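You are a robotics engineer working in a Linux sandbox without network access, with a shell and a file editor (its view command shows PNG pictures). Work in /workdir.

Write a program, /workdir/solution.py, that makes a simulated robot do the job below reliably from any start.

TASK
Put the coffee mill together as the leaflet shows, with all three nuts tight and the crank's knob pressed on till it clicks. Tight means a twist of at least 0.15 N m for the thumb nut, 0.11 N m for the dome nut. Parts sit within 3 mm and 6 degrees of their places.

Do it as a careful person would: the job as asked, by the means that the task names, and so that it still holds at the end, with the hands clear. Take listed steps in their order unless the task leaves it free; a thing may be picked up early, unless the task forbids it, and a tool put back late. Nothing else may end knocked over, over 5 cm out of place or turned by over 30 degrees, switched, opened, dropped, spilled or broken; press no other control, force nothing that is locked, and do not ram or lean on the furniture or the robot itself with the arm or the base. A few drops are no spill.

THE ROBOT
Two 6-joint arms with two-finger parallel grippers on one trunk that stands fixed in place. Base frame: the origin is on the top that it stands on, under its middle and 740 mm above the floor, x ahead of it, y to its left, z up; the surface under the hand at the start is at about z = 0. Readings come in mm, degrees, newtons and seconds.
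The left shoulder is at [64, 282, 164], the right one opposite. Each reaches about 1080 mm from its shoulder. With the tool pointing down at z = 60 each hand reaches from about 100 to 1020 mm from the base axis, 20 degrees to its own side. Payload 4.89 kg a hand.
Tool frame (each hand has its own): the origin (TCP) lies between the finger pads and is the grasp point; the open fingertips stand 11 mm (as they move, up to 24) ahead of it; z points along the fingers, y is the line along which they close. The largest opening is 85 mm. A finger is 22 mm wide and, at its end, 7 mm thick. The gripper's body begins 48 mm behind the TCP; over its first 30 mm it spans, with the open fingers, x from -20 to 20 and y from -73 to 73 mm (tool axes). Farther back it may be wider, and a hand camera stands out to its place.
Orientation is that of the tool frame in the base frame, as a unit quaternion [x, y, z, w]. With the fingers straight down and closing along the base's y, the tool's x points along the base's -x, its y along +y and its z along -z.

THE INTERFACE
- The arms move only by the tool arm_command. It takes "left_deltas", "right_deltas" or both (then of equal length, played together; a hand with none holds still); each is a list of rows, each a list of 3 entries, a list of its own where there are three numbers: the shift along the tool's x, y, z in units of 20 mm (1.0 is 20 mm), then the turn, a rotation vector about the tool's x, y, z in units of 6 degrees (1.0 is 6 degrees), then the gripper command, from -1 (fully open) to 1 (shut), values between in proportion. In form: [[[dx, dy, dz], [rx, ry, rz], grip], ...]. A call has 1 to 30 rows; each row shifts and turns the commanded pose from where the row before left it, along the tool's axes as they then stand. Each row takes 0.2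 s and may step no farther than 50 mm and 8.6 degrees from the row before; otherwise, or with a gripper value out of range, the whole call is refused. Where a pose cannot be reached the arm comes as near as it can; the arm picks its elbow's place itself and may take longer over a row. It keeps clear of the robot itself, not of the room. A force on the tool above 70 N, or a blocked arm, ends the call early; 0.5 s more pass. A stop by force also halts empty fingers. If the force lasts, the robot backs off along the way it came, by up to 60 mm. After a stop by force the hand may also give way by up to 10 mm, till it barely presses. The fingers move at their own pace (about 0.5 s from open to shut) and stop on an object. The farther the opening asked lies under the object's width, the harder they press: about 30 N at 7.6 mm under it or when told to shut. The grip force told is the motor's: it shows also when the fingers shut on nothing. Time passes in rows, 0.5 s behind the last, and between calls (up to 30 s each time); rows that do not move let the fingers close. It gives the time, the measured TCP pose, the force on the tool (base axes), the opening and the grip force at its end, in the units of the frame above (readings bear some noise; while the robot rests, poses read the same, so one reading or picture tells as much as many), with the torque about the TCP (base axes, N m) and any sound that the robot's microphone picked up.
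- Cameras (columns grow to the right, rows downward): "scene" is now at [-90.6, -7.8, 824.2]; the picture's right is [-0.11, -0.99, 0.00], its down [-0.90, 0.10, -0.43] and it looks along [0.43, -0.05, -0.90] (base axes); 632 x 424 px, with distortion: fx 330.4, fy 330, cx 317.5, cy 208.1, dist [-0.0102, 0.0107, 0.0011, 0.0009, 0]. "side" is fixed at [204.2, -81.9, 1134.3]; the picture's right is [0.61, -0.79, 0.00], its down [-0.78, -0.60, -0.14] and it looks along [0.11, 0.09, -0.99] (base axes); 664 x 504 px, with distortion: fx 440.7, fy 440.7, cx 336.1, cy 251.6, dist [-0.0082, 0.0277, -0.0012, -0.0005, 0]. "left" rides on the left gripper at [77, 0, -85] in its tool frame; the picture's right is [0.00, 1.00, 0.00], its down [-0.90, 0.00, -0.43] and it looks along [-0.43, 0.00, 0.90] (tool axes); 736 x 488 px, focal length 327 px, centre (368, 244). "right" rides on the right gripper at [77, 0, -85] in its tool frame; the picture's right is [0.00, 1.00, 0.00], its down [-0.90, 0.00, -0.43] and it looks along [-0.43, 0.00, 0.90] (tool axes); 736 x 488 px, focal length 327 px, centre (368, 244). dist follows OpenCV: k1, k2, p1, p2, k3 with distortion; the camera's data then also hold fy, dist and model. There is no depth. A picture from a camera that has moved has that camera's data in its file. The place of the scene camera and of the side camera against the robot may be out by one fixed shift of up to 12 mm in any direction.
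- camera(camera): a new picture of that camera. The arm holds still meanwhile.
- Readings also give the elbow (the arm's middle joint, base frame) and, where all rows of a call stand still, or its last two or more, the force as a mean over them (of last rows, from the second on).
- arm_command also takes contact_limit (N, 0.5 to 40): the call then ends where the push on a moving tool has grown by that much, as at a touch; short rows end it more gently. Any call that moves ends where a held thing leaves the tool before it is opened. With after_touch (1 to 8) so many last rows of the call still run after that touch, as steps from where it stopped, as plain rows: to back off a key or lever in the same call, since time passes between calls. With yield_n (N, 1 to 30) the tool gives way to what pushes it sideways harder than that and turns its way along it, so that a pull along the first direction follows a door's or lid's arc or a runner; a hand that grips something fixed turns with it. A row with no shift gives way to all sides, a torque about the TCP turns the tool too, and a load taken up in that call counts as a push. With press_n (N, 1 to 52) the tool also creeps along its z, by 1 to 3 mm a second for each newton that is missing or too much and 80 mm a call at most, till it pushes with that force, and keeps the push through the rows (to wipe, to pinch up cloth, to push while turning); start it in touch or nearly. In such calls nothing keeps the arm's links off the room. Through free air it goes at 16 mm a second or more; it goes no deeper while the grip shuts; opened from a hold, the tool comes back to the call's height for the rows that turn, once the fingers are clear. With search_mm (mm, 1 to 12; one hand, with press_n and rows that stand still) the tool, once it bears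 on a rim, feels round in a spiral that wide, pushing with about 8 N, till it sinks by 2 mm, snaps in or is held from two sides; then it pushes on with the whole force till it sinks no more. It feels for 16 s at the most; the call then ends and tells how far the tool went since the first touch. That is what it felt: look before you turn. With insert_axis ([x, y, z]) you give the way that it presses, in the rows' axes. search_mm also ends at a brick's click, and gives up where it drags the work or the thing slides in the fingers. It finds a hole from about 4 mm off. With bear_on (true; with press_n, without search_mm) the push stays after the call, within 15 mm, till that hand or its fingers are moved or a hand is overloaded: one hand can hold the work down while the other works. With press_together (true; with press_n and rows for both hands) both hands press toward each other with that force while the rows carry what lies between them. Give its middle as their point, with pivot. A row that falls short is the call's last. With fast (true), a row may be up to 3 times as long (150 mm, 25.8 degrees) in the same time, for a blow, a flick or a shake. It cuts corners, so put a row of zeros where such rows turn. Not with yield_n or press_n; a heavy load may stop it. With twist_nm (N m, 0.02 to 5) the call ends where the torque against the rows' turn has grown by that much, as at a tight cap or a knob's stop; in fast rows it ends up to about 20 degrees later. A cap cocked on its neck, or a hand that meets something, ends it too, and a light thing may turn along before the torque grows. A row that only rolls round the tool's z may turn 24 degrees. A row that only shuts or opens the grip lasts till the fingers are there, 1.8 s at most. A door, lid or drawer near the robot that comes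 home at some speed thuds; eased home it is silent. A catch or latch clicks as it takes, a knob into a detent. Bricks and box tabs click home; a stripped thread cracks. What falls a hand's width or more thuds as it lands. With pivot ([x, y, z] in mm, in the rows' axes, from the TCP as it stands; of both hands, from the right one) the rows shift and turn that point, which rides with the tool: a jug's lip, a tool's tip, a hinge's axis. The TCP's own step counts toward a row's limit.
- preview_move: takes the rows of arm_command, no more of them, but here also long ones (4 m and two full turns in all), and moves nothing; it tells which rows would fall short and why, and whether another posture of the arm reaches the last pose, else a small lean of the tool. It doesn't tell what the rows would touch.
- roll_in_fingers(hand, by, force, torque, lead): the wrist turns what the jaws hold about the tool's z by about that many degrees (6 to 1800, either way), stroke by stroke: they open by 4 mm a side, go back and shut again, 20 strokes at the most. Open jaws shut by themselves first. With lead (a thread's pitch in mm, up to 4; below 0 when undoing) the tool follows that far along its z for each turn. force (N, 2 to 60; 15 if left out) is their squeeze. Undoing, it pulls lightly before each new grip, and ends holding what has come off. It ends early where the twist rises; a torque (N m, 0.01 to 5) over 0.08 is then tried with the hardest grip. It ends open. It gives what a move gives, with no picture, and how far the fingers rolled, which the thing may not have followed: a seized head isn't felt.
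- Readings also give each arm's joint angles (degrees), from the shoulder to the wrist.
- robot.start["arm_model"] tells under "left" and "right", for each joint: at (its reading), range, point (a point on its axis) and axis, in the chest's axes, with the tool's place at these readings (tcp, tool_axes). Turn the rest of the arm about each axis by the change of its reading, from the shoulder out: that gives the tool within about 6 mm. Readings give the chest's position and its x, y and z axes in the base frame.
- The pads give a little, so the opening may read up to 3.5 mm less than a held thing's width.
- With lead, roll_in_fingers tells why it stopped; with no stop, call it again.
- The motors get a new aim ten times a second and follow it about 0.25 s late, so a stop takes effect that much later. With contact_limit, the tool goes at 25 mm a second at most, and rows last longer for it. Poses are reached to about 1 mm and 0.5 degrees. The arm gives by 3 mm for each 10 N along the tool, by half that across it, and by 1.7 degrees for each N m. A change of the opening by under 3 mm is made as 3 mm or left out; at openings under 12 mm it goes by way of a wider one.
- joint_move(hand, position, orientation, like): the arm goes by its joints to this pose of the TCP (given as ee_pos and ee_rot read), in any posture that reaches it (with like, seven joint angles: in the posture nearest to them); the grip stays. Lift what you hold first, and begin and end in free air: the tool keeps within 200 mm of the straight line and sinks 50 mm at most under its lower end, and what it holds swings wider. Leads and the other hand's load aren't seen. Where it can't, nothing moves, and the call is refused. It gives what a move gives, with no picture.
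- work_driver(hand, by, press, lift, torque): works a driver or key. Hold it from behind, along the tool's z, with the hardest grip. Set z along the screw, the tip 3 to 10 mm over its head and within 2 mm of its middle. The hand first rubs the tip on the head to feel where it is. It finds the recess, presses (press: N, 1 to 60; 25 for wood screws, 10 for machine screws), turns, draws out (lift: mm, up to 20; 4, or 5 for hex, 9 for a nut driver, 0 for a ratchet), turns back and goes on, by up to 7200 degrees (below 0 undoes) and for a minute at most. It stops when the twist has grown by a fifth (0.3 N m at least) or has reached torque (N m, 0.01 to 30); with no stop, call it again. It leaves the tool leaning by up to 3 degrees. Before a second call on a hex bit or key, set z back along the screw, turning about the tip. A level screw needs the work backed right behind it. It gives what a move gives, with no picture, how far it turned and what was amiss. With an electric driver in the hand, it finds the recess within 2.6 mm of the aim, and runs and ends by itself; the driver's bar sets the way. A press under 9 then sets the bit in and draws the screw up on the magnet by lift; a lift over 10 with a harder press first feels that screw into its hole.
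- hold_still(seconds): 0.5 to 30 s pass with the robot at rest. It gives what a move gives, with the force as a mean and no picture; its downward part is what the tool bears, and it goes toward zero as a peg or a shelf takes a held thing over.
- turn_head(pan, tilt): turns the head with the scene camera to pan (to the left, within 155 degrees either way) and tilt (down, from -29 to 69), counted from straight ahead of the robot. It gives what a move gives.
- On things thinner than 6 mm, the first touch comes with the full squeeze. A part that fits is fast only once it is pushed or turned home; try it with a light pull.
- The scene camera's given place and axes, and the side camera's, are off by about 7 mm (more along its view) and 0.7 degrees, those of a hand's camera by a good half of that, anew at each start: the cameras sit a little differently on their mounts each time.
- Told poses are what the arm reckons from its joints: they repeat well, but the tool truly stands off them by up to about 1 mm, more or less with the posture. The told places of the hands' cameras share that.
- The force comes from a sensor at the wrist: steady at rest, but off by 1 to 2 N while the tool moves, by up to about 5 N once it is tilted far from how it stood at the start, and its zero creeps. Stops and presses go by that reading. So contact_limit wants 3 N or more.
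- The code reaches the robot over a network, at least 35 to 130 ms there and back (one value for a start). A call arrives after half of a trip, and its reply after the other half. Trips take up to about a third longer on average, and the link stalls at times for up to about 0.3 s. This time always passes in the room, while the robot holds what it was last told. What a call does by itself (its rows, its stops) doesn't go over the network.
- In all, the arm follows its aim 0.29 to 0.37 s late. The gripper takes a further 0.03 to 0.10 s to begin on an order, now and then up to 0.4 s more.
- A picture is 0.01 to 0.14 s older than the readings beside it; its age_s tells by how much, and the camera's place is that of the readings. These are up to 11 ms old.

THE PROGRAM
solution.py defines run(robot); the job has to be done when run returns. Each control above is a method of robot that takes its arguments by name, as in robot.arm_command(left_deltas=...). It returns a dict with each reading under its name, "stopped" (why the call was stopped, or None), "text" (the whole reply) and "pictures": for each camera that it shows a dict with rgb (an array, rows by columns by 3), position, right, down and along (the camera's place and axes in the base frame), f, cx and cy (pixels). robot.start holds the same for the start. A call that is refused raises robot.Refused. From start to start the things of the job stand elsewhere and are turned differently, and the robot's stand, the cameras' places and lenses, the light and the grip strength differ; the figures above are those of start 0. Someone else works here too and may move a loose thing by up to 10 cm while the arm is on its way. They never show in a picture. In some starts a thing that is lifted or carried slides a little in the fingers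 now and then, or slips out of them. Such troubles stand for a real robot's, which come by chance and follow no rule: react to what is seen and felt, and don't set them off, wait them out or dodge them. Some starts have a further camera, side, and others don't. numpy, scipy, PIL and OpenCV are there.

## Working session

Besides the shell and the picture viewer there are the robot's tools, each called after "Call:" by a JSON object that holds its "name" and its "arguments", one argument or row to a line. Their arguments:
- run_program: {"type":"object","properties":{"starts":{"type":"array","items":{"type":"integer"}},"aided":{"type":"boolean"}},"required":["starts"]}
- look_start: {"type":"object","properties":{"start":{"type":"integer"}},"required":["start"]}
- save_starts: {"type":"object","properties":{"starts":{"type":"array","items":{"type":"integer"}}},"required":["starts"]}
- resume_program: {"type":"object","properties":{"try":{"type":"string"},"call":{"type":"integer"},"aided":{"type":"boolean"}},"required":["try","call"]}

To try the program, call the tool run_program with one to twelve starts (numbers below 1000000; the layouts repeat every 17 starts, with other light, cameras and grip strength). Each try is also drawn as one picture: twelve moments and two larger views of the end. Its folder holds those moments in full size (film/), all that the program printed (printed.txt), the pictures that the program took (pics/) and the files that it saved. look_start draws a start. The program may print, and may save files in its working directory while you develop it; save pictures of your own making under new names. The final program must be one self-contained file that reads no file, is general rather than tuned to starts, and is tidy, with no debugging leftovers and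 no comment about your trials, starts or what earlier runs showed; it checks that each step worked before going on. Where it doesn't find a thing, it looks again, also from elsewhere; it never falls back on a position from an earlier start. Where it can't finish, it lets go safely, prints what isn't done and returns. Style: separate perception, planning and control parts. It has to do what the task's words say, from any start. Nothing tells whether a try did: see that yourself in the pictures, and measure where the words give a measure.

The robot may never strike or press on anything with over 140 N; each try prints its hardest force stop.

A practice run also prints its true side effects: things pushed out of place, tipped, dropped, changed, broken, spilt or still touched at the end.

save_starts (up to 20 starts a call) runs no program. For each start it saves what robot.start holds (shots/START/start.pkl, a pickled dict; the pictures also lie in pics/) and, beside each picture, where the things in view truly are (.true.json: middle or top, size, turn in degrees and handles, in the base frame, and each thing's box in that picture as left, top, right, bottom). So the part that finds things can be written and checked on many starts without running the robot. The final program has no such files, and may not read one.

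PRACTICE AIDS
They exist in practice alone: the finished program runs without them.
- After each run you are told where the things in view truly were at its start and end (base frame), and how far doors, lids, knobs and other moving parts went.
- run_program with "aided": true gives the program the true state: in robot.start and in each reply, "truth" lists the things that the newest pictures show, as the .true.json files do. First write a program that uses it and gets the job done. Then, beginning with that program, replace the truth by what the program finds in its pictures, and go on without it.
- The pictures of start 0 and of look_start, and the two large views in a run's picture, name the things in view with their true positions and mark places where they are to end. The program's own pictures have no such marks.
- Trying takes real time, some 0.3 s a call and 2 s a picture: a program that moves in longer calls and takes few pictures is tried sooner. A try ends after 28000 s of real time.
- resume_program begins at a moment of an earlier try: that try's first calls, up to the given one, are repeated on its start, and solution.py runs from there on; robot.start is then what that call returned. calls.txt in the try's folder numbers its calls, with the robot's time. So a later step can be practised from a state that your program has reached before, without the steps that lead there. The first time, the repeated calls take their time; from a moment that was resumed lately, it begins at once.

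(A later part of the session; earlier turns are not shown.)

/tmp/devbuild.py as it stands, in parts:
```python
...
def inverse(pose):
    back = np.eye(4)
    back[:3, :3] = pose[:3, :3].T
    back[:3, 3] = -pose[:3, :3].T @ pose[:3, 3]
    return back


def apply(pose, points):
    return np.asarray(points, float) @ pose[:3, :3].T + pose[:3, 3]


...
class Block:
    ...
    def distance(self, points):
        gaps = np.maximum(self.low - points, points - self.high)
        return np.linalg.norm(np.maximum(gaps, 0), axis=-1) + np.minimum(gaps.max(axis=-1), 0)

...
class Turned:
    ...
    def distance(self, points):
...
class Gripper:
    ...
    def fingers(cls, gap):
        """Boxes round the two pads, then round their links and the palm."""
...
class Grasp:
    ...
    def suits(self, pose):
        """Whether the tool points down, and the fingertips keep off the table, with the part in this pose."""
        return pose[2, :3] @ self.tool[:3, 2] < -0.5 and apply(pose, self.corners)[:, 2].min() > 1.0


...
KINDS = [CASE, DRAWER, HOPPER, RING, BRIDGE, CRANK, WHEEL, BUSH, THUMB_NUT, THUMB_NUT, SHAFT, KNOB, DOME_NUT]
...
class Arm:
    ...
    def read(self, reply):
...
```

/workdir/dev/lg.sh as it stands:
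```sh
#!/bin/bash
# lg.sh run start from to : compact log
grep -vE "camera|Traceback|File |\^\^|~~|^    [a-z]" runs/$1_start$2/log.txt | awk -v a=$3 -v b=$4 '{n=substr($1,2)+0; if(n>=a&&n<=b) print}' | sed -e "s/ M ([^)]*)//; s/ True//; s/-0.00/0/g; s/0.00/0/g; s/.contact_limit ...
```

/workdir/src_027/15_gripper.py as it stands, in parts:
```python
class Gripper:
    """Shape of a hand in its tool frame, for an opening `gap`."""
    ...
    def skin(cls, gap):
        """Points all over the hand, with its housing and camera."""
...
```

View /workdir/runs/030_start204/film.png

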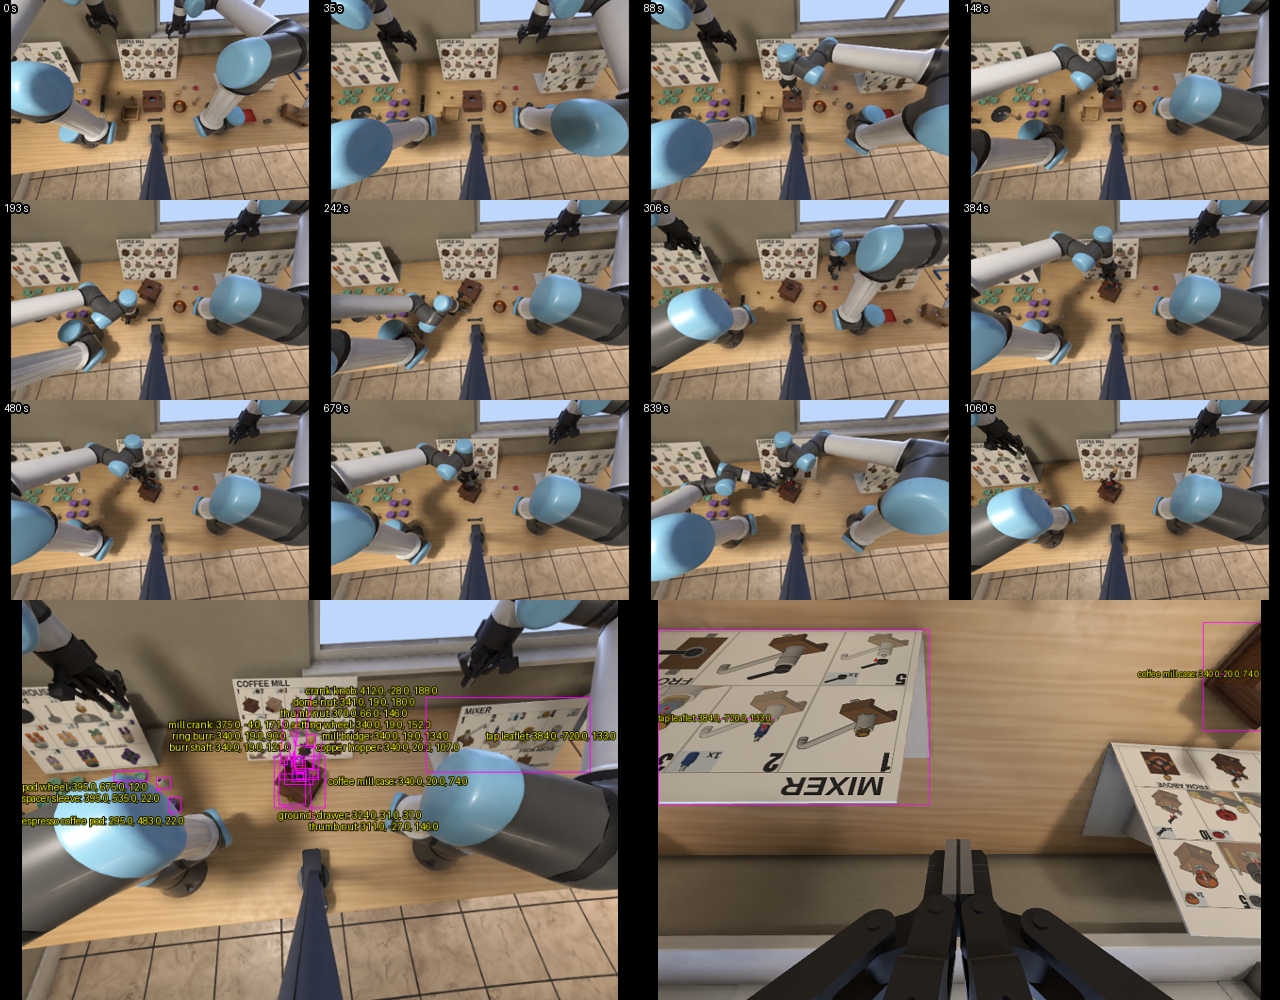

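```bash
cd /workdir && dev/lg.sh 030 200 226 268 220; echo; dev/lg.sh 030 205 232 270 220; cat src/20_parts.py
```

```text
[227 626s] l 15  pos (296.0 -47.9 190.0) F (0.0 -0.3 -0.5) gap 85.2
[228 626s]     spot case change (0.02 0.25 0.57 0 0 0) at (296.2 -47.6 0.5) sup 0.68/1.00
[228 626s]     SQUARE 39.0
[228 626s] TAKE crank left cost 7.0 lean 45 touch 13.0 yaw -69>15 from (143 234 -0) to (350 184 0) cpu 145
[229 636s] l 1  pos (296.1 -47.4 230.7) F (0.5 -0.4 -0.9) gap 85.2
[230 641s] l 21  pos (68.5 257.6 69.8) F (0.1 0.5 -1.2) gap 26.0
[231 641s]     spot crank change (0.07 -0.03 0.01 0 0 -0.45) at (143.0 233.7 -0.5) sup 0.70/0.41
[232 644s] l 10 {cl: 8.0} pos (70.6 258.3 32.3) F (0.1 0.1 -1.7) gap 26.0 | ROW 10 : touch
[233 645s] l 1  pos (70.5 258.2 33.5) F (-0.4 -0.1 2.0) gap 19.2
[234 646s] l 1  pos (70.5 258.2 33.6) F (0.2 0.5 -1.6) gap 25.5
[235 647s] l 2  pos (69.9 258.9 70.9) F (0.5 0.2 -1.9) gap 25.5
[235 647s] TROUBLE the crank is not as it seemed: the fingers closed to 19.2 mm on it
[235 647s] RECOVER
[236 652s] l 11  pos (92.3 175.2 231.0) F (0.0 -0.1 -1.4) gap 85.2
[238 655s] l 9  pos (202.3 234.9 231.0) F (0.1 0.3 -1.4) gap 85.2
[240 658s] l 10  pos (92.2 295.1 320.3) F (0.4 0.1 -1.7) gap 85.2
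[241 658s]     FIND crank (143 227 -0) yaw 153 up 1.0 (0.63) next 0 16
[242 669s] l 30  pos (110.1 220.4 69.2) F (0.4 -0.2 -1.2) gap 85.2
[243 670s] l 3  pos (110.2 220.4 69.3) F (0.2 -0.3 -1.2) gap 85.2
[245 675s] l 14  pos (84.6 229.4 69.4) F (0.6 0.5 -0.8) gap 85.2
[247 685s] l 15  pos (295.5 -46.4 251.9) F (-0.1 -0.1 -0.5) gap 85.2
[248 685s]     spot case change (0.30 -0.25 -0.02 0 0 -0.08) at (296.5 -47.9 0.5) sup 0.76/1.00
[249 688s] l 8  pos (295.3 -47.1 192.1) F (0.6 -0.2 -0.8) gap 85.2
[251 692s] l 15  pos (295.3 -47.0 191.9) F (-0.3 -0.5 -0.5) gap 85.2
[253 696s] l 15  pos (296.2 -47.1 191.8) F (0.1 -0.3 -0.6) gap 85.2
[254 696s]     spot case change (-0.28 0.23 0 0 0 0.06) at (296.2 -47.6 0.5) sup 0.68/1.00
[254 696s]     SQUARE 39.0
[254 696s] TAKE crank left cost 7.0 lean 34 touch 10.4 yaw -117>-0 from (143 228 -0) to (330 190 0) cpu 167
[255 703s] l 1  pos (295.1 -46.2 235.0) F (-0.3 -0.4 -0.9) gap 85.2
[256 707s] l 16  pos (59.7 254.3 73.1) F (0.6 1.3 -1.0) gap 25.5
[257 707s]     spot crank change (-0.17 -0.25 -0.04 0 0 -0.41) at (142.9 228.1 -0.3) sup 0.84/0.91
[258 710s] l 9 {cl: 8.0} pos (60.8 254.3 33.6) F (0.0 0.8 -1.2) gap 25.5
[259 711s] l 1  pos (60.8 254.2 33.9) F (0.4 0.7 -0.5) gap 8.0
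[260 711s]     gauge_gripped crank None change (0.05 -0.30 0.03 -0.53 0 0.80) at (142.9 226.9 0.1) sup 0.78/0.80
[261 717s] l 24  pos (345.1 105.6 60.3) F (0.9 -0.4 -1.0) gap 8.0
[262 717s]     gauge_carried crank 0.1 change (0.06 -0.07 0.07 0.02 0 -0.03) at (328.8 189.2 25.7) sup 0.87/0.99 0.87/1.00 0.88/0.99
[263 719s] l 7 {cl: 4.0} pos (346.8 106.2 34.2) F (1.0 -0.8 0.8) gap 8.0 | ROW 7 : touch
[264 720s] l 1  pos (346.7 106.2 34.2) F (0.3 -0.9 0.1) gap 26.0
[264 720s] TAKE crank left cost 1.8 lean 0 touch 7.0 yaw -90>-74 from (330 190 0) to (296 -48 158) cpu 168
[265 722s] l 1  pos (346.2 106.4 74.3) F (0.9 -0.7 -0.8) gap 26.0
[266 726s] l 17  pos (330.0 162.1 70.7) F (-0.1 -0.4 -0.6) gap 32.8
[267 726s]     spot crank change (0.78 0.34 -0.03 0 0 -0.21) at (330.8 190.0 -0.0) sup 0.80/1.00
[268 728s] l 10 {cl: 8.0} pos (330.2 163.9 25.3) F (-0.3 0.1 -0.6) gap 32.8

[232 670s]     gauge_carried crank 0.0 change (0.03 -0.05 -0.01 0 0 -0.03) at (334.4 -72.3 194.7) sup 0.79/0.95 0.79/0.95 0.79/0.95
[232 670s]     spot case change (0.32 0.09 -0.39 0 0 0.26) at (334.3 -73.1 0.4) sup 0.72/1.00
[233 672s] l 3 {cl: 4.0} pos (345.8 -49.4 208.4) F (-0.1 0.4 0.3) gap 14.1
[234 672s]     gauge_carried crank 0.1 change (0.03 0 -0.04 0 0.02 0) at (334.4 -73.4 183.5) sup 0.80/0.95 0.80/0.95 0.80/0.95
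[234 672s]     spot case change (-0.01 0.26 -0.04 0 0 -0.08) at (334.3 -72.9 0.4) sup 0.73/1.00
[235 674s] l 7 {cl: 4.0} pos (346.1 -49.0 183.0) F (-0.7 0.6 1.2) gap 14.1 | ROW 7 : touch
[235 674s]     STANDOFF crank -0.4
[236 675s] l 1  pos (346.1 -47.9 183.0) F (-0.5 0.2 0.4) gap 32.8
[237 677s] l 3  pos (346.0 -48.0 243.1) F (-0.2 0.2 -0.1) gap 32.8
[238 677s]     spot case change (0.19 -0.34 -0.18 0 0 0.57) at (334.4 -73.2 0.2) sup 0.72/1.00
[238 677s]     LEAVE crank sup 0.74/0.99 0.74/0.99 0.71/0.99
[238 677s] CHECKPOINT crank
[238 677s] TAKE dome nut right cost 4.5 lean 12 touch 7.3 yaw 60>75 from (219 -199 0) to (380 -225 0) cpu 141
[239 685s] l 19  pos (419.6 460.7 380.2) F (-0.2 0.1 0.3) gap 32.8
[240 690s] r 17  pos (219.8 -195.1 67.4) F (0.3 0.7 0.4) gap 44.1
[241 690s]     spot dome nut change (-4.94 -4.89 0 0 0 0) at (214.0 -203.5 0.0) sup 0.49/1.00
[242 693s] r 10 {cl: 8.0} pos (215.6 -199.1 26.9) F (0.2 0.8 0.4) gap 44.1
[243 694s] r 1  pos (215.6 -199.1 27.0) F (0.1 0.7 0.4) gap 0.0
[244 695s] r 1  pos (215.6 -199.1 26.9) F (0.1 1.0 0.2) gap 44.1
[245 697s] r 3  pos (213.9 -200.1 68.3) F (0.1 0.6 -0.1) gap 44.1
[245 697s] TROUBLE the dome nut is not as it seemed: the fingers closed to 0.0 mm on it
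[245 697s] RECOVER
[246 700s] r 11  pos (162.3 -264.7 230.9) F (-0.4 0.0 -0.4) gap 84.8
[248 704s] r 9  pos (272.2 -204.2 230.5) F (-0.9 0.0 -0.1) gap 84.8
[250 707s] r 9  pos (161.9 -145.2 231.0) F (-0.3 0.3 -0.7) gap 84.8
[251 707s]     spot case change (0.46 -0.09 -0.04 0 0 -1.01) at (334.9 -73.3 0.1) sup 0.69/1.00
[251 707s]     spot knob change (0.50 0.27 0.02 0 0 1.08) at (332.0 -372.2 11.2) sup 0.62/1.00
[251 707s]     FIND dome nut (267 -160 0) yaw -0 up 1.0 (0.74) next 0.29 26
[252 714s] r 11  pos (264.0 -161.0 111.1) F (-0.2 0.2 0.2) gap 84.8
[254 720s] r 23  pos (264.8 -160.9 160.6) F (0.4 0.4 -0.1) gap 84.8
[256 727s] r 9  pos (332.4 -73.1 250.3) F (-0.2 0.3 -0.1) gap 84.8
[257 727s]     spot case change (-1.15 0.11 0.56 0 0 0.84) at (333.8 -73.2 0.7) sup 0.70/0.97
[257 727s] TAKE dome nut right cost 4.9 lean 12 touch 7.3 yaw 90>90 from (267 -160 0) to (405 -225 0) cpu 157
[258 735s] r 18  pos (263.5 -166.8 68.1) F (0.8 0.7 0.9) gap 43.7
[259 737s] hold r 0 {'seconds': 0.7} pos (263.5 -166.8 68.1) F (1.2 0.7 1.0) gap 43.7
[260 740s] r 11  pos (267.2 -165.0 66.5) F (0.7 0.4 1.0) gap 43.7
[261 740s]     spot dome nut change (-0.20 0.47 0.02 0 0 0) at (266.4 -159.4 0.0) sup 0.67/1.00
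[262 742s] r 10 {cl: 8.0} pos (266.6 -164.5 26.7) F (0.8 0.8 1.1) gap 43.7
[263 743s] r 1  pos (266.6 -164.5 26.8) F (0.5 0.8 1.2) gap 25.6
[264 743s]     gauge_gripped dome nut None change (0.15 0.02 -0.03 0 0 0) at (266.8 -159.3 0.3) sup 0.44/0.68
[265 746s] r 15  pos (283.3 -170.8 188.1) F (0.3 0.7 0.5) gap 0.0 | heard: thud / ROW 6 : the held thing left the tool; the commanded pose is now the measured one
[265 746s] TROUBLE the dome nut slipped out of the fingers
[265 746s] RECOVER
[266 750s] r 11  pos (233.4 -225.4 229.9) F (-0.7 0.3 0.2) gap 85.3
[268 753s] r 9  pos (342.8 -165.7 229.6) F (-0.6 -0.1 0.1) gap 85.3
[270 756s] r 9  pos (233.7 -106.0 230.1) F (-0.8 0.0 -0.7) gap 85.3


# =============================================================================
# The mill's parts
# =============================================================================


class Pinch:
    """A place where the pads can take a part.

    They close across `width` there and touch along a band that rises by `height` from `point`.
    `spin` turns the closing line about the part's axis, `slant` tips it.
    """

    def __init__(self, point, width, height, spin=0.0, slant=0.0, slack=18.0, cost=0.0):
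        self.frame = tool_pose(point, spin) @ turn("x", slant)
        self.width, self.height, self.opening, self.cost = width, height, min(width + slack, 85.0), cost

    def turned(self):
        """The same pinch with the hand the other way round."""
        other = copy.copy(self)
        other.frame = self.frame @ turn("z", 180)
        return other


class Grasp:
    """A pinch taken with the tool leaning; the fingertips' middle lies `aside` and `ahead` of the band's foot."""

    def __init__(self, pinch, lean=0.0, aside=0.0, ahead=0.0):
        self.width, self.opening = pinch.width, pinch.opening
        self.tool = pinch.frame @ turn("y", -lean) @ shift(aside, 0, ahead - Gripper.tip(pinch.width))
        band = apply(inverse(self.tool) @ pinch.frame, np.linspace([0, 0, 0], [0, 0, -pinch.height], 30))
        held = (np.abs(band[:, 0]) < 9) & (band[:, 2] < Gripper.tip(pinch.width) + 0.01)
        self.touch = pinch.height * held.mean()
        self.middle = band[held].mean(axis=0) if held.any() else None
        self.cost = pinch.cost + abs(lean) / 30 + abs(aside) / 20 + 8 / (self.touch + 0.01) + abs(ahead) / 50
        self.corners = apply(self.tool, [(x, 0, Gripper.tip(pinch.width)) for x in (-11, 11)])

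    def suits(self, pose):
        """Whether the tool points down, and the fingertips keep off the table, with the part in this pose."""
        return pose[2, :3] @ self.tool[:3, 2] < -0.5 and apply(pose, self.corners)[:, 2].min() > 1.0


class Kind:
    """A sort of part: its shape, how it can lie on the table and where it can be taken.

    `period` is the turn about its axis after which it looks the same, 0 if it is round.
    `rests` are its poses on the table other than upright, as (height of its origin, tilt about the axis `tips`).
    `tint` is its colour against the table's: logarithms of the ratios of lightness, redness and blueness.
    A `shiny` part takes on the colours round it; a `wobbly` one is more likely to lie on its side than to stand.
    """

    def __init__(self, name, tint, solid, period, pinches, rests=(), tips="y", shiny=False, wobbly=False):
        self.name, self.tint, self.solid, self.period, self.pinches = name, tint, solid, period, pinches
        self.rests = [np.eye(4)] + [shift(z=height) @ turn(tips, tilt) for height, tilt in rests]
        self.shiny, self.usual_rest = shiny, self.rests[wobbly]
        self.spins = [turn("z", angle) for angle in np.arange(0, 360, period or 15)]

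    def shows_turn(self, pose):
        """Whether it looks different when it is turned on the table as it lies in this pose."""
        return bool(self.period) or abs(pose[2, 2]) < 0.95

    def spins_in(self, pose):
        """The turns about its axis that leave it as it lies, with the pinches level."""
        return self.spins if abs(pose[2, 2]) > 0.95 else self.spins[::12]

    def rests_toward(self, pose):
        """The rests between upright and the one it has in `pose`, upright first."""
        up = slice(0 if self.period else 2, 3)
        steps = int(np.argmin([np.linalg.norm(rest[2, up] - pose[2, up]) for rest in self.rests]))
        return self.rests[:steps + 1] + self.rests[:1] * (steps == 0)

    def leaves_room(self, grasp):
        """Whether the open hand touches the part nowhere."""
        palm = Gripper.fingers(grasp.opening)[-1]
        return (self.solid.distance(apply(grasp.tool, Gripper.skin(round(grasp.opening)))).min() >= 0
                and palm.distance(apply(inverse(grasp.tool), self.solid.skin[::3])).min() > 3)

    def lying(self, rest):
        """The pose `rest`, shifted so that the part's middle is over the origin."""
        return shift(*-apply(rest, self.solid.middle)[:2]) @ rest

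    def grasps(self):
        """All grasps that hold it well enough to move it about, best first."""
        pinches = self.pinches + [pinch.turned() for pinch in self.pinches if self.period]
        leans = [0, 12, 24, 34, 45, 56] + [70, 90, 110, 128, 135, 156, 180] * (len(self.rests) > 1)
        grasps = set()
        for pinch, lean in itertools.product(pinches, leans + [-lean for lean in leans if lean % 180]):
            choice = [Grasp(pinch, lean, aside, ahead) for aside in ((0, -5, 5, -8, 8) if lean else (0,))
                      for ahead in ((13, 9, 6.5, 4, 2.5, 0, -2, -4, -6) if lean else (0,))]
            choice = sorted((grasp for grasp in choice if grasp.touch > 3), key=lambda grasp: grasp.cost)
            clear = functools.cache(self.leaves_room)
            for rests in itertools.combinations_with_replacement(self.rests, 2):
                fitting = (g for g in choice if all(any(g.suits(r @ s) for s in self.spins[::12]) for r in rests))
                grasps.update(itertools.islice(filter(clear, fitting), 2))
        return sorted(grasps, key=lambda grasp: (grasp.cost, *grasp.tool.ravel()))


def bored(profile, bore, spacing=1.0, smooth=()):
    """A turned part with a straight bore right through it."""
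    return Solid([Turned(profile, smooth=smooth)], [Turned([(0, bore), (profile[-1][0], bore)])], spacing=spacing)


def endwise(length, radius):
    """The pinches from end to end of a turned part that lies on its side; its ends are flat within `radius`."""
    pinch = Pinch((radius, 0, length / 2), length, 2 * radius, 90, 90, cost=2)
    return [pinch, pinch.turned()]


CASE = Kind("case", (-0.5, 0.07, 0.12), Solid(
    [Block((-66, -66, 75.5), (66, 66, 86.5)), Block((-65.2, -65.2, 0), (65.2, 65.2, 15)),
     Block((-58, -58, 15), (58, 58, 75.5))]
    + [Turned([(86.5, 5.5), (130, 5.5), (130, 3), (147, 3), (148, 2)], x, smooth=(3,)) for x in (-55, 55)],
    [Turned([(40, 20), (79.5, 20), (79.5, 27.7), (86.5, 27.7)]), Block((-48, -58, 15), (48, 50, 56))],
    [Turned([(61, 12), (63, 12), (63, 2.9), (68, 2.9), (70, 1)])]),
    360, [Pinch((0, side * 41.3, 72.5), 49.3, 14, slack=16) for side in (-1, 1)])

DRAWER = Kind("drawer", (-0.45, 0.02, 0.0), Solid(
    [Block((-51.4, -45, 0), (51.4, -40, 44.5)), Block((-46.7, -40, 0), (46.7, 64.3, 39)),
     Turned([(0, 3.5), (10.8, 3.5), (10.8, 8.7), (20, 8.7)], pose=shift(0, -45, 23.5) @ turn("x", 90))],
    [Block((-42, -36.2, 4), (42, 55, 39))]),
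    360, [Pinch((side * 44.35, y, 16), 4.7, 23, 90, slack=20) for y in (-12, 15, 36) for side in (-1, 1)])

SHAFT = Kind("burr shaft", (-0.3, -0.04, 0.05), Solid(
    [Turned([(0, 17.1), (1, 17.1), (27.6, 8.1), (27.6, 6), (96, 6)]),
     Turned([(96, 3), (115, 3), (116.5, 2)], smooth=(1,))], spacing=1.5),
    0, [Pinch((0, 0, 72), 12, 24, slack=22), Pinch((0, 0, 36), 12, 24, slack=22)], [(17.1, 97.0)], shiny=True)

SQUARE = Solid([Block((-3.8, -3.8, 96), (3.8, 3.8, 106.5))], spacing=0.6)

RING = Kind("ring burr", (-0.55, -0.11, 0.19), Solid(
    [Turned([(0, 27.1), (19.5, 27.1)])], [Turned([(0, 12), (6, 12), (19.5, 22.1)])], spacing=1.5),
    0, [Pinch((0, 0, 3), 54.2, 16.5)], [(27.1, 90), (19.5, 180)])

HOPPER = Kind("hopper", (-0.7, 0.31, -0.11), Solid(
    [Turned([(0, 28.6), (8, 28.6), (22.6, 41.6), (39.5, 46.6)], smooth=(2,))],
    [Turned([(0, 26), (8, 26), (22.6, 39), (39.5, 44.1)], smooth=(2,))], spacing=2),
    0, [Pinch((0, side * 40.4, 25), 3.9, 15, slant=side * 16.5) for side in (1, -1)] + [Pinch((0, 0, 0), 57.2, 8)],
    [(24.8, 60), (34.8, 75), (39.5, 180)])

BRIDGE = Kind("bridge", (-0.7, -0.14, 0.23), Solid(
    [Block((-66.7, -11.8, 0), (66.7, 11.8, 9))],
    [Turned([(0, radius), (9, radius)], x) for x, radius in ((0, 6.5), (-55, 3.8), (55, 3.8))], spacing=1.5),
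    180, [Pinch((x, 0, 1.5), 23.6, 7.5) for x in (0, 25, -25)])

THUMB_NUT = Kind("thumb nut", (-0.1, 0.0, -0.33), bored([(0, 7), (4, 7), (4, 11.6), (14, 11.15)], 3.3),
                 0, [Pinch((0, 0, 3), 23.4, 11), *endwise(14, 7)], [(11.6, 90), (14, 180)])

BUSH = Kind("bush", (0.22, -0.13, 0.18), bored([(0, 12), (9, 12)], 6.4),
            0, [Pinch((0, 0, 1.5), 24, 7.5)], [(8.5, 45), (12, 90)])

WHEEL = Kind("setting wheel", (-0.6, 0.55, 0.15), bored([(0, 20.6), (8, 20.6)], 6.4, 1.5),
             0, [Pinch((0, 0, 1.5), 41, 6.5)], [(20.6, 90)], shiny=True)

CRANK = Kind("crank", (-0.64, -0.12, 0.21), Solid(
    [Turned([(0, 12), (12, 12)]), Block((0, -6.4, 1.2), (85, 6.4, 8.5)),
     Turned([(0, 10), (10, 10), (10, 4), (24.5, 4), (26, 2.5)], 85, smooth=(3,))],
    [Block((-4.15, -4.15, 0), (4.15, 4.15, 12))], spacing=1.2),
    360, [Pinch((x, 0, 1.5), 12.8, 7, slack=20) for x in (27, 42, 58)]
    + [Pinch((85, 0, 11.5), 8, 13, spin, cost=2) for spin in (0, 45, 90, 135)], [(12, 90), (12, -90)], "x")

DOME_NUT = Kind("dome nut", (-0.3, -0.03, 0.1), Solid(
    [Turned([(0, 12.6), (11, 12.6), (14.4, 11.4), (17.4, 8.7), (19.3, 4.7), (20, 0)], smooth=(1, 2, 3, 4))],
    [Turned([(0, 4.3), (1, 3.3), (10, 3.3)])], spacing=1),
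    0, [Pinch((0, 0, 1.5), 25.5, 9.5), *endwise(20, 4)],
    [(12.6, 88), (15.2, 106), (19, 141), (20, 180)], shiny=True)

KNOB = Kind("knob", (-0.15, 0.04, -0.09), Solid(
    [Turned([(0, 11.4), (17.2, 11.4), (22.8, 15.5), (31.6, 15.8), (38.5, 12.8), (40.7, 7), (42, 0)], smooth=(2, 3, 5))],
    [Turned([(0, 5.3), (18, 5.3)])], spacing=1.2),
    0, [Pinch((0, 0, 18), 31.6, 15), *endwise(42, 9)], [(11.2, 79.5), (42, 180)], wobbly=True)

KINDS = [CASE, DRAWER, HOPPER, RING, BRIDGE, CRANK, WHEEL, BUSH, THUMB_NUT, THUMB_NUT, SHAFT, KNOB, DOME_NUT]


class Thing:
    """One part and where it is: its pose is `local` in the frame of its `holder` (a hand, another part or none)."""

    def __init__(self, kind, pose):
        self.kind, self.holder, self.local = kind, None, pose
        self.astray, self.fallen, self.misses, self.slides = False, False, [], 0

    @property
    def pose(self):
        return self.local if self.holder is None else self.holder.pose @ self.local

    def hand_to(self, holder, pose=None):
        pose = self.pose if pose is None else pose
        self.holder, self.local = holder, pose if holder is None else inverse(holder.pose) @ pose

    def lose(self):
        """Notes that it is somewhere on the table round its last place, and has to be found again."""
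        if self.holder is None:
            self.misses.append(self.pose[:2, 3])
        else:
            self.fallen = True
        self.hand_to(None, raised(self.pose, -apply(self.pose, self.kind.solid.skin)[:, 2].min()))
        self.astray = True

    @property
    def footing(self):
        """The level frame on the table under it."""
        return flat_pose(*self.pose[:2, 3], tool_yaw(self.pose))

    @property
    def upright(self):
        return self.pose[2, 2] > 0.95
```

```bash
cd /workdir && cat src/15_gripper.py && cat src/[0-9]*.py > /tmp/plain.py && cat > /tmp/chk.py <<'EOF'
exec(open('/tmp/plain.py').read())
for kind in dict.fromkeys(KINDS):
    bad=[]
    for g in kind.grasps:
        d=[kind.solid.distance(apply(g.tool, Gripper.skin(round(w)))).min() for w in (g.width+3, (g.width+g.opening)/2)]
        if min(d)<0: bad.append((round(g.cost,1), g.width, round(g.touch,1), round(np.degrees(np.arccos(-g.tool[2,2]))), np.round(d,1).tolist()))
    print(kind.name, len(kind.grasps), len(bad))
    for b in bad[:60:4]: print('    ',b)
EOF
time python3 /tmp/chk.py
```

```text
class Gripper:
    """Shape of a hand in its tool frame, for an opening `gap`."""
    OPEN = 85.2
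    CAMERA = np.array([[0.0, -0.9026, -0.4305, 77.0], [1.0, 0.0, 0.0, 0.0],
                       [0.0, -0.4305, 0.9026, -85.0], [0.0, 0.0, 0.0, 1.0]])

    @staticmethod
    def tip(gap):
        """How far the fingertips stand ahead of the TCP."""
        return 11.0 + 0.95 * (np.sqrt(57.15 ** 2 - (gap / 2 - 5.0) ** 2) - 43.04)

    @classmethod
    def fingers(cls, gap):
        """Boxes round the two pads, then round their links and the palm."""
        tip, face = cls.tip(gap), gap / 2
        spans = [(11, face, face + 7.5, tip - 37.5, tip), (8, face + 7, face + 12, tip - 20, tip - 6),
                 (8, face + 7, face + 17, tip - 40, tip - 20), (14, face + 3, face + 31, tip - 55, tip - 38),
                 (20, max(face, 10), max(face + 31, 46), tip - 68, tip - 48),
                 (20, 10, max(face + 31, 64), -95, tip - 66)]
        return [Block((-x, min(s * a, s * b), z0), (x, max(s * a, s * b), z1))
                for x, a, b, z0, z1 in spans for s in (-1, 1)] + [Block((-20, -32, -80), (20, 32, -48))]

    @classmethod
    @functools.cache
    def skin(cls, gap):
        """Points all over the hand, with its housing and camera."""
        housing = [Block((-38, -22, -140), (38, 22, -76)), Block((-26, -36, -140), (26, 36, -76)),
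                   Block((-56, -18, -124), (-33, 18, -80)), Block((58, -18, -120), (100, 18, -77))]
        fingers = cls.fingers(gap)
        return np.vstack([b.skin(4) for b in fingers[:4]] + [b.skin(8) for b in fingers[4:]]
                         + [b.skin(12) for b in housing]).astype(np.float32)


class Pads:
    """The crisp edges of the finger pads, from which a hand camera learns how it sits on its mount."""
    LINES = np.array([[(-11, 0.11, -36), (-11, 0.10, -7)], [(-6, -0.22, 0), (6, -0.22, 0)],
                      [(9.84, 0.7, -1.16), (9.84, 5.5, -1.16)], [(11, 6.72, -36), (11, 6.72, -7)],
                      [(11, 1.62, -36), (11, 1.62, -7)], [(11, 1.8, -36.8), (11, 6.0, -36.8)]])

    def __init__(self, gap):
        runs = [np.linspace(a, b, max(4, int(np.linalg.norm(b - a)))) for a, b in self.LINES]
        points = np.vstack(runs) + [0, gap / 2, Gripper.tip(gap)]
        tangents = np.vstack([unit(np.gradient(run, axis=0)) for run in runs])
        self.samples = np.vstack([points, points * [1, -1, 1]]), np.vstack([tangents, tangents * [1, -1, 1]])

    def edges(self, eye):
        return self.samples
case 36 16
     (np.float64(1.6), 49.3, np.float64(14.0), 24, [-0.0, 0.0])
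     (np.float64(1.6), 49.3, np.float64(14.0), 24, [-0.0, 0.0])
     (np.float64(1.7), 49.3, np.float64(14.0), 24, [-1.7, 0.2])
     (np.float64(1.7), 49.3, np.float64(14.0), 24, [-1.7, 0.2])
drawer 204 0
hopper 76 65
     (np.float64(1.3), 3.9, np.float64(15.0), 29, [-0.6, 0.0])
     (np.float64(1.4), 3.9, np.float64(15.0), 29, [-0.3, 0.0])
     (np.float64(1.7), 3.9, np.float64(15.0), 37, [-1.0, 0.2])
     (np.float64(1.7), 3.9, np.float64(15.0), 37, [-1.0, 0.1])
     (np.float64(2.1), 3.9, np.float64(12.5), 47, [-1.2, -0.8])
     (np.float64(2.2), 3.9, np.float64(12.5), 47, [-1.1, -1.2])
     (np.float64(2.6), 3.9, np.float64(15.0), 58, [-1.2, -0.9])
     (np.float64(2.7), 3.9, np.float64(15.0), 58, [-1.0, -0.5])
     (np.float64(3.3), 57.2, np.float64(8.0), 70, [-0.7, -0.5])
     (np.float64(3.8), 57.2, np.float64(4.8), 56, [-1.0, -1.1])
     (np.float64(4.0), 57.2, np.float64(8.0), 90, [-0.9, 1.3])
     (np.float64(4.7), 57.2, np.float64(8.0), 110, [-0.7, 1.3])
     (np.float64(5.4), 57.2, np.float64(8.0), 128, [-0.2, 1.2])
     (np.float64(5.6), 57.2, np.float64(8.0), 135, [-0.5, 1.6])
     (np.float64(6.4), 57.2, np.float64(8.0), 156, [-0.8, 2.0])
ring burr 61 0
bridge 66 0
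crank 294 212
     (np.float64(3.0), 8, np.float64(13.0), 12, [-0.0, 0.8])
     (np.float64(3.0), 8, np.float64(13.0), 12, [-0.0, 0.8])
     (np.float64(3.0), 8, np.float64(13.0), 12, [-0.0, 0.8])
     (np.float64(3.0), 8, np.float64(13.0), 12, [-0.0, 0.8])
     (np.float64(3.1), 8, np.float64(13.0), 12, [-1.7, -1.0])
     (np.float64(3.1), 8, np.float64(13.0), 12, [-1.7, -1.0])
     (np.float64(3.1), 8, np.float64(13.0), 12, [-1.7, -1.0])
     (np.float64(3.4), 8, np.float64(13.0), 24, [-1.3, 0.1])
     (np.float64(3.4), 8, np.float64(13.0), 24, [-1.3, 0.1])
     (np.float64(3.4), 8, np.float64(13.0), 24, [-1.3, 0.1])
     (np.float64(3.5), 8, np.float64(13.0), 24, [-2.3, -1.2])
     (np.float64(3.5), 8, np.float64(13.0), 24, [-2.3, -1.2])
     (np.float64(3.7), 8, np.float64(13.0), 24, [-0.9, 0.1])
     (np.float64(3.7), 8, np.float64(13.0), 34, [-1.8, -0.5])
     (np.float64(3.7), 8, np.float64(13.0), 34, [-1.8, -0.5])
setting wheel 41 0
bush 53 0
thumb nut 143 0
burr shaft 89 12
     (np.float64(4.6), 12, np.float64(9.6), 110, [-1.6, 2.2])
     (np.float64(5.3), 12, np.float64(14.4), 128, [-0.4, 3.1])
     (np.float64(6.4), 12, np.float64(14.4), 156, [-2.8, -1.5])
knob 123 0
dome nut 148 0
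real	0m17.560s
user	0m16.109s
sys	0m0.201s
```

```bash
cd /workdir && cat > /tmp/chk.py <<'EOF'
exec(open('/tmp/plain.py').read())
for kind in dict.fromkeys(KINDS):
  for extra in (4,6,8):
    bad=[]
    for g in kind.grasps:
        pts=apply(inverse(g.tool), kind.solid.skin)
        d=min(p.distance(pts).min() for p in Gripper.fingers(g.width+extra)[:2])
        if d<0: bad.append((float(round(g.cost,1)), g.width, round(float(g.touch),1), round(np.degrees(np.arccos(-g.tool[2,2]))), round(float(d),1)))
    print(kind.name, extra, len(kind.grasps), len(bad), bad[:40:5])
EOF
time python3 /tmp/chk.py; cat /tmp/m0.txt | tail -5; grep -h "TAKE crank" runs/0{2,3}*/log.txt | awk '{print $8,$9,$10,$11}' | sort | uniq -c | sort -rn | head -20
```

```text
case 4 36 0 []
case 6 36 0 []
case 8 36 0 []
drawer 4 204 0 []
drawer 6 204 0 []
drawer 8 204 0 []
hopper 4 76 55 [(1.7, 3.9, 15.0, 37, -1.1), (1.7, 3.9, 15.0, 37, -1.1), (2.1, 3.9, 12.5, 47, -2.8), (2.2, 3.9, 12.5, 47, -2.8), (2.7, 3.9, 15.0, 58, -2.9), (3.3, 57.2, 8.0, 70, -1.4), (3.8, 57.2, 4.8, 56, -1.5), (4.0, 57.2, 8.0, 90, -0.2)]
hopper 6 76 42 [(1.7, 3.9, 15.0, 37, -0.6), (1.7, 3.9, 15.0, 37, -0.3), (2.1, 3.9, 12.5, 47, -2.3), (2.2, 3.9, 12.5, 47, -2.1), (2.7, 3.9, 15.0, 58, -2.6), (3.3, 57.2, 8.0, 70, -0.9), (3.8, 57.2, 4.8, 56, -1.1), (5.7, 57.2, 8.0, 135, -0.4)]
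hopper 8 76 30 [(2.1, 3.9, 12.5, 47, -1.6), (2.2, 3.9, 12.5, 47, -1.6), (2.6, 3.9, 15.0, 58, -1.6), (2.7, 3.9, 15.0, 58, -1.7), (3.8, 57.2, 4.8, 56, -0.6), (6.5, 57.2, 8.0, 156, -0.2)]
ring burr 4 61 0 []
ring burr 6 61 0 []
ring burr 8 61 0 []
bridge 4 66 0 []
bridge 6 66 0 []
bridge 8 66 0 []
crank 4 294 194 [(3.1, 8, 13.0, 12, -1.8), (3.1, 8, 13.0, 12, -1.9), (3.1, 8, 13.0, 12, -1.8), (3.4, 8, 13.0, 24, -0.9), (3.4, 8, 13.0, 24, -0.9), (3.5, 8, 13.0, 24, -2.5), (3.5, 8, 13.0, 24, -2.4), (3.7, 8, 13.0, 24, -0.4)]
crank 6 294 192 [(3.1, 8, 13.0, 12, -1.6), (3.1, 8, 13.0, 12, -1.5), (3.1, 8, 13.0, 12, -1.6), (3.4, 8, 13.0, 24, -0.6), (3.4, 8, 13.0, 24, -0.6), (3.5, 8, 13.0, 24, -2.0), (3.5, 8, 13.0, 24, -1.9), (3.7, 8, 13.0, 24, -0.4)]
crank 8 294 184 [(3.1, 8, 13.0, 12, -1.2), (3.1, 8, 13.0, 12, -1.2), (3.1, 8, 13.0, 12, -1.2), (3.4, 8, 13.0, 24, -0.1), (3.5, 8, 13.0, 24, -1.5), (3.5, 8, 13.0, 24, -1.2), (3.7, 8, 13.0, 24, -0.2), (3.7, 8, 13.0, 34, -0.4)]
setting wheel 4 41 0 []
setting wheel 6 41 0 []
setting wheel 8 41 0 []
bush 4 53 0 []
bush 6 53 0 []
bush 8 53 0 []
thumb nut 4 143 0 []
thumb nut 6 143 0 []
thumb nut 8 143 0 []
burr shaft 4 89 10 [(4.6, 12, 9.6, 110, -0.6), (5.6, 12, 12.8, 135, -0.2)]
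burr shaft 6 89 7 [(4.6, 12, 9.6, 110, -0.1), (6.5, 12, 9.6, 156, -2.3)]
burr shaft 8 89 6 [(5.2, 12, 10.4, 128, -0.1), (6.5, 12, 9.6, 156, -1.8)]
knob 4 123 0 []
knob 6 123 0 []
knob 8 123 0 []
dome nut 4 148 0 []
dome nut 6 148 0 []
dome nut 8 148 0 []
1008 5 ok retries 6 161 {'wrist': 17, 'upper': 63, 'hand-housing': 49, 'load-own': 70, 'load-other': 129, 'load-mast': 14}
1009 6 ok retries 2 157 {'wrist': 30, 'upper': 120, 'hand-housing': 40, 'load-own': 76, 'load-other': 144, 'load-mast': 55}
1010 7 ok retries 2 114 {'wrist': 12, 'upper': 144, 'hand-housing': 44, 'load-own': 49, 'load-other': 119, 'load-mast': 17}
1011 8 ok retries 3 115 {'wrist': 18, 'upper': 103, 'hand-housing': 40, 'load-own': 44, 'load-other': 84, 'load-mast': 74}
1012 9 ok retries 3 130 {'wrist': 7, 'upper': 167, 'hand-housing': 40, 'load-own': 71, 'load-other': 117, 'load-mast': 109}
     59 lean 0 touch 7.0
      9 lean 34 touch 4.7
      8 lean 12 touch 4.9
      6 lean 0 touch 13.0
      4 lean 24 touch 13.0
      2 lean 45 touch 13.0
      2 lean 34 touch 10.4
      2 lean 24 touch 4.7
      1 lean 56 touch 10.8
real	0m25.211s
user	0m24.915s
sys	0m0.089s
```

```bash
cd /workdir && cp -r src src_030 && python3 - <<'EOF'
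import re
p='src/20_parts.py'
s=open(p).read()
old='''        """Whether the open hand touches the part nowhere."""
        palm = Gripper.fingers(grasp.opening)[-1]
        return (self.solid.distance(apply(grasp.tool, Gripper.skin(round(grasp.opening)))).min() >= 0
                and palm.distance(apply(inverse(grasp.tool), self.solid.skin[::3])).min() > 3)
'''
new='''        """Whether the open hand touches the part nowhere, and the closing pads meet nothing wider than the pinch."""
        skin, palm = apply(inverse(grasp.tool), self.solid.skin[::3]), Gripper.fingers(grasp.opening)[-1]
        return (self.solid.distance(apply(grasp.tool, Gripper.skin(round(grasp.opening)))).min() >= 0
                and palm.distance(skin).min() > 3
                and all(pad.distance(skin).min() >= 0 for pad in Gripper.fingers(grasp.width + 9)[:2]))
'''
assert old in s
open(p,'w').write(s.replace(old,new))
EOF
cat src_030/[0-9]*.py > /tmp/old.py; cat src/[0-9]*.py > /tmp/new.py; cat > /tmp/chk.py <<'EOF'
import collections,time
out=[]
for f in ('/tmp/old.py','/tmp/new.py'):
    G={}; exec(open(f).read(),G); np=G['np']; t=time.time()
    out.append({k.name:collections.defaultdict(list) for k in G['KINDS']})
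    for k in dict.fromkeys(G['KINDS']):
        for g in k.grasps:
            out[-1][k.name][(g.width, round(np.degrees(np.arccos(np.clip(-g.tool[2,2],-1,1)))))].append(round(float(g.touch),1))
    print(f,time.time()-t)
for k in out[0]:
    for key in sorted(set(out[0][k])|set(out[1][k])):
        a,b=out[0][k].get(key,[]),out[1][k].get(key,[])
        if sorted(a)!=sorted(b): print(k,key,len(a),sorted(set(a)),'->',len(b),sorted(set(b)))
EOF
python3 /tmp/chk.py
```

```text
/tmp/old.py 13.690872430801392
/tmp/new.py 15.869441032409668
hopper (3.9, 47) 8 [12.5] -> 8 [15.0]
hopper (3.9, 58) 8 [15.0] -> 4 [15.0]
hopper (3.9, 164) 4 [4.0, 6.5] -> 0 []
hopper (57.2, 56) 4 [4.8] -> 0 []
hopper (57.2, 70) 4 [8.0] -> 4 [4.3]
crank (8, 12) 32 [10.8, 13.0] -> 32 [10.8, 13.0]
crank (8, 24) 32 [10.8, 13.0] -> 32 [10.8, 13.0]
crank (8, 34) 36 [8.2, 10.4, 13.0] -> 36 [8.2, 10.4, 13.0]
crank (8, 45) 36 [9.5, 10.0, 12.6, 13.0] -> 36 [9.5, 10.0, 13.0]
crank (8, 56) 36 [9.5, 10.8, 13.0] -> 32 [6.1, 7.4, 9.5, 13.0]
crank (8, 70) 24 [7.4, 9.5, 13.0] -> 4 [7.4]
crank (8, 90) 16 [9.1, 13.0] -> 0 []
crank (8, 110) 8 [11.7, 13.0] -> 0 []
crank (8, 128) 8 [13.0] -> 0 []
crank (8, 135) 4 [9.1, 12.6] -> 0 []
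burr shaft (12, 156) 4 [9.6, 14.4] -> 0 []
```

```bash
cd /workdir && cat > /tmp/chk.py <<'EOF'
import itertools
for f in ('/tmp/old.py','/tmp/new.py'):
    G={}; exec(open(f).read(),G); np=G['np']; print(f)
    for k in (G['HOPPER'],G['CRANK'],G['SHAFT']):
        row=[]
        for i,j in itertools.combinations_with_replacement(range(len(k.rests)),2):
            gs=[g for g in k.grasps if all(any(g.suits(k.rests[r]@s) for s in k.spins[::12]) for r in (i,j))]
            row.append(f"{i}{j}:{len(gs)}/{min([g.cost for g in gs],default=0):.1f}")
        print('  ',k.name,' '.join(row))
EOF
python3 /tmp/chk.py; sed -n 1,60p dev/audit.py; ls dev; nproc
```

```text
/tmp/old.py
   hopper 00:42/0.5 01:40/0.9 02:32/1.3 03:0/0.0 11:56/0.9 12:48/1.3 13:0/0.0 22:54/1.3 23:6/5.4 33:18/5.4
   crank 00:230/1.1 01:20/3.9 02:24/3.9 11:54/3.9 12:0/0.0 22:54/3.9
   burr shaft 00:45/0.3 01:16/2.1 11:60/2.1
/tmp/new.py
   hopper 00:38/0.5 01:36/0.9 02:28/1.3 03:0/0.0 11:48/0.9 12:40/1.3 13:0/0.0 22:46/1.3 23:6/5.4 33:14/5.4
   crank 00:230/1.1 01:20/3.9 02:24/3.9 11:22/3.9 12:0/0.0 22:26/3.9
   burr shaft 00:45/0.3 01:16/2.1 11:56/2.1
# audit of clearances on the stand-in: load against limbs, wrist against things.  usage as monte.py
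import sys
src0=open('/workdir/dev/monte.py').read()
head,tail=src0.split("D='/tmp/mc'")
exec(head)
def pgap(points,caps):
    off,runs=points[:,None]-caps[:,:3],caps[:,3:6]-caps[:,:3]
    al=np.clip((off*runs).sum(-1)/(runs*runs).sum(-1),0,1); d=np.linalg.norm(off-al[...,None]*runs,axis=-1)-caps[:,6]
    k=np.unravel_index(d.argmin(),d.shape); return d[k],k[1]
_cmd=Fake.arm_command; WORST={}
def cmd(s,**kw):
    shop=Dev.shop
    for h in HANDS:
        pose=s.pose[h]; arm=shop.arms[HANDS.index(h)]; o=shop.other(arm); load=shop.load(arm); worst={}
        rows=kw.get(h+'_deltas',[])
        if not rows: continue
        theirs=o.kinematics.links(o.joints)
        near=[t for t in shop.things if t.holder not in shop.arms and not t.astray and getattr(t,'truth',None) is None]
        pts=np.vstack([apply(t.pose,t.kind.solid.skin[::5]) for t in near]) if near else np.zeros((0,3)); pts=pts[pts[:,2]>60]
        for d,r,g in rows:
            pose=pose@twist(np.r_[np.array(d)*20,np.array(r)*6]); q=s.kin[h].solve(pose)
            if q is None: continue
            L=s.kin[h].links(q)
            def note(key,val,k):
                if val<worst.get(key,(1e9,))[0]: worst[key]=(val,k,pose[:3,3].round())
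            if load:
                p=apply(pose@load.local,load.kind.solid.skin[::7])
                note('load-own',*pgap(p,L[:4])); note('load-other',*pgap(p,theirs[:8])); note('load-mast',*pgap(p,Room.MAST))
            if len(pts):
                W=L[4:7].copy(); W[:,6]=65; note('wrist',*pgap(pts,W)); note('upper',*pgap(pts,L[1:4]))
                note('hand-housing',*pgap(pts,L[7:8]))
            lo=o and shop.load(o)
        for key,(val,k,at) in worst.items():
            if val<10: log('AUDIT',key,h,'%.0f'%val,'link',k,at,load and load.kind.name)
            if val<WORST.get(key,1e9): WORST[key]=val
    return _cmd(s,**kw)
Fake.arm_command=cmd
exec("D='/tmp/mc'"+tail.replace("txt.split()[-1],flush=True)","txt.split()[-1],{k:round(v) for k,v in WORST.items()},flush=True); WORST.clear()"))
allfake.sh
audit.py
bridge.py
brush.py
common.py
cov.py
ctl0.py
detect.py
dome_fit.py
dome_fit2.py
drw.py
drw2.py
end025.py
end026.py
end027.py
end028.py
ev.py
evc.py
evz.py
exp1.py
exp2.py
exp3.py
exp4.py
exp5.py
exp6.py
exp7.py
exp8.py
exp9.py
fake.py
fit_caps.py
fit_caps2.py
g_list.py
g_truth.py
hooks.py
inhand.py
inhand2.py
kin0.py
layouts.py
lg.sh
lie.py
lie2.py
m_case.py
m_f.py
m_parts.py
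m_rise.py
m_shaft.py
meas.py
monte.py
moved.py
refind.py
replan.py
slides.py
sub.py
sv.py
test_kin.py
2
```

```bash
cd /workdir && cat /tmp/m0.txt | tail -4; pkill -f dev/audit.py; sed -n '/D=.\/tmp\/mc/,$p' dev/monte.py; cat build.sh
```

```text
1009 6 ok retries 2 157 {'wrist': 30, 'upper': 120, 'hand-housing': 40, 'load-own': 76, 'load-other': 144, 'load-mast': 55}
1010 7 ok retries 2 114 {'wrist': 12, 'upper': 144, 'hand-housing': 44, 'load-own': 49, 'load-other': 119, 'load-mast': 17}
1011 8 ok retries 3 115 {'wrist': 18, 'upper': 103, 'hand-housing': 40, 'load-own': 44, 'load-other': 84, 'load-mast': 74}
1012 9 ok retries 3 130 {'wrist': 7, 'upper': 167, 'hand-housing': 40, 'load-own': 71, 'load-other': 117, 'load-mast': 109}
D='/tmp/mc'; os.makedirs(D,exist_ok=True)
for SEED in (map(int,sys.argv[2:]) if sys.argv[1]=='only' else range(int(sys.argv[1]),int(sys.argv[2]),int(sys.argv[3]) if sys.argv[3:] else 1)):
    os.makedirs(f'{D}/{SEED}',exist_ok=True); os.chdir(f'{D}/{SEED}'); open('log.txt','w')
    out=io.StringIO()
    with contextlib.redirect_stdout(out): fake_run(SEED%17)
    txt=out.getvalue(); open('printed.txt','w').write(txt)
    if os.path.exists('events.pkl') and 'put together' in txt: os.remove('events.pkl')
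    last=[l for l in txt.split('\n') if 'Stopped' in l]
    print(SEED,SEED%17,'ok' if not last else last[0].split('Stopped')[1].split(';')[0],'retries',txt.count('Trying'),txt.split()[-1],flush=True)
#!/bin/bash
# usage: build.sh [dev files...]
cd /workdir; cat src/[0-9]*.py "$@" > solution.py; python3 -c "import ast;ast.parse(open('solution.py').read())" && wc -l solution.py
```

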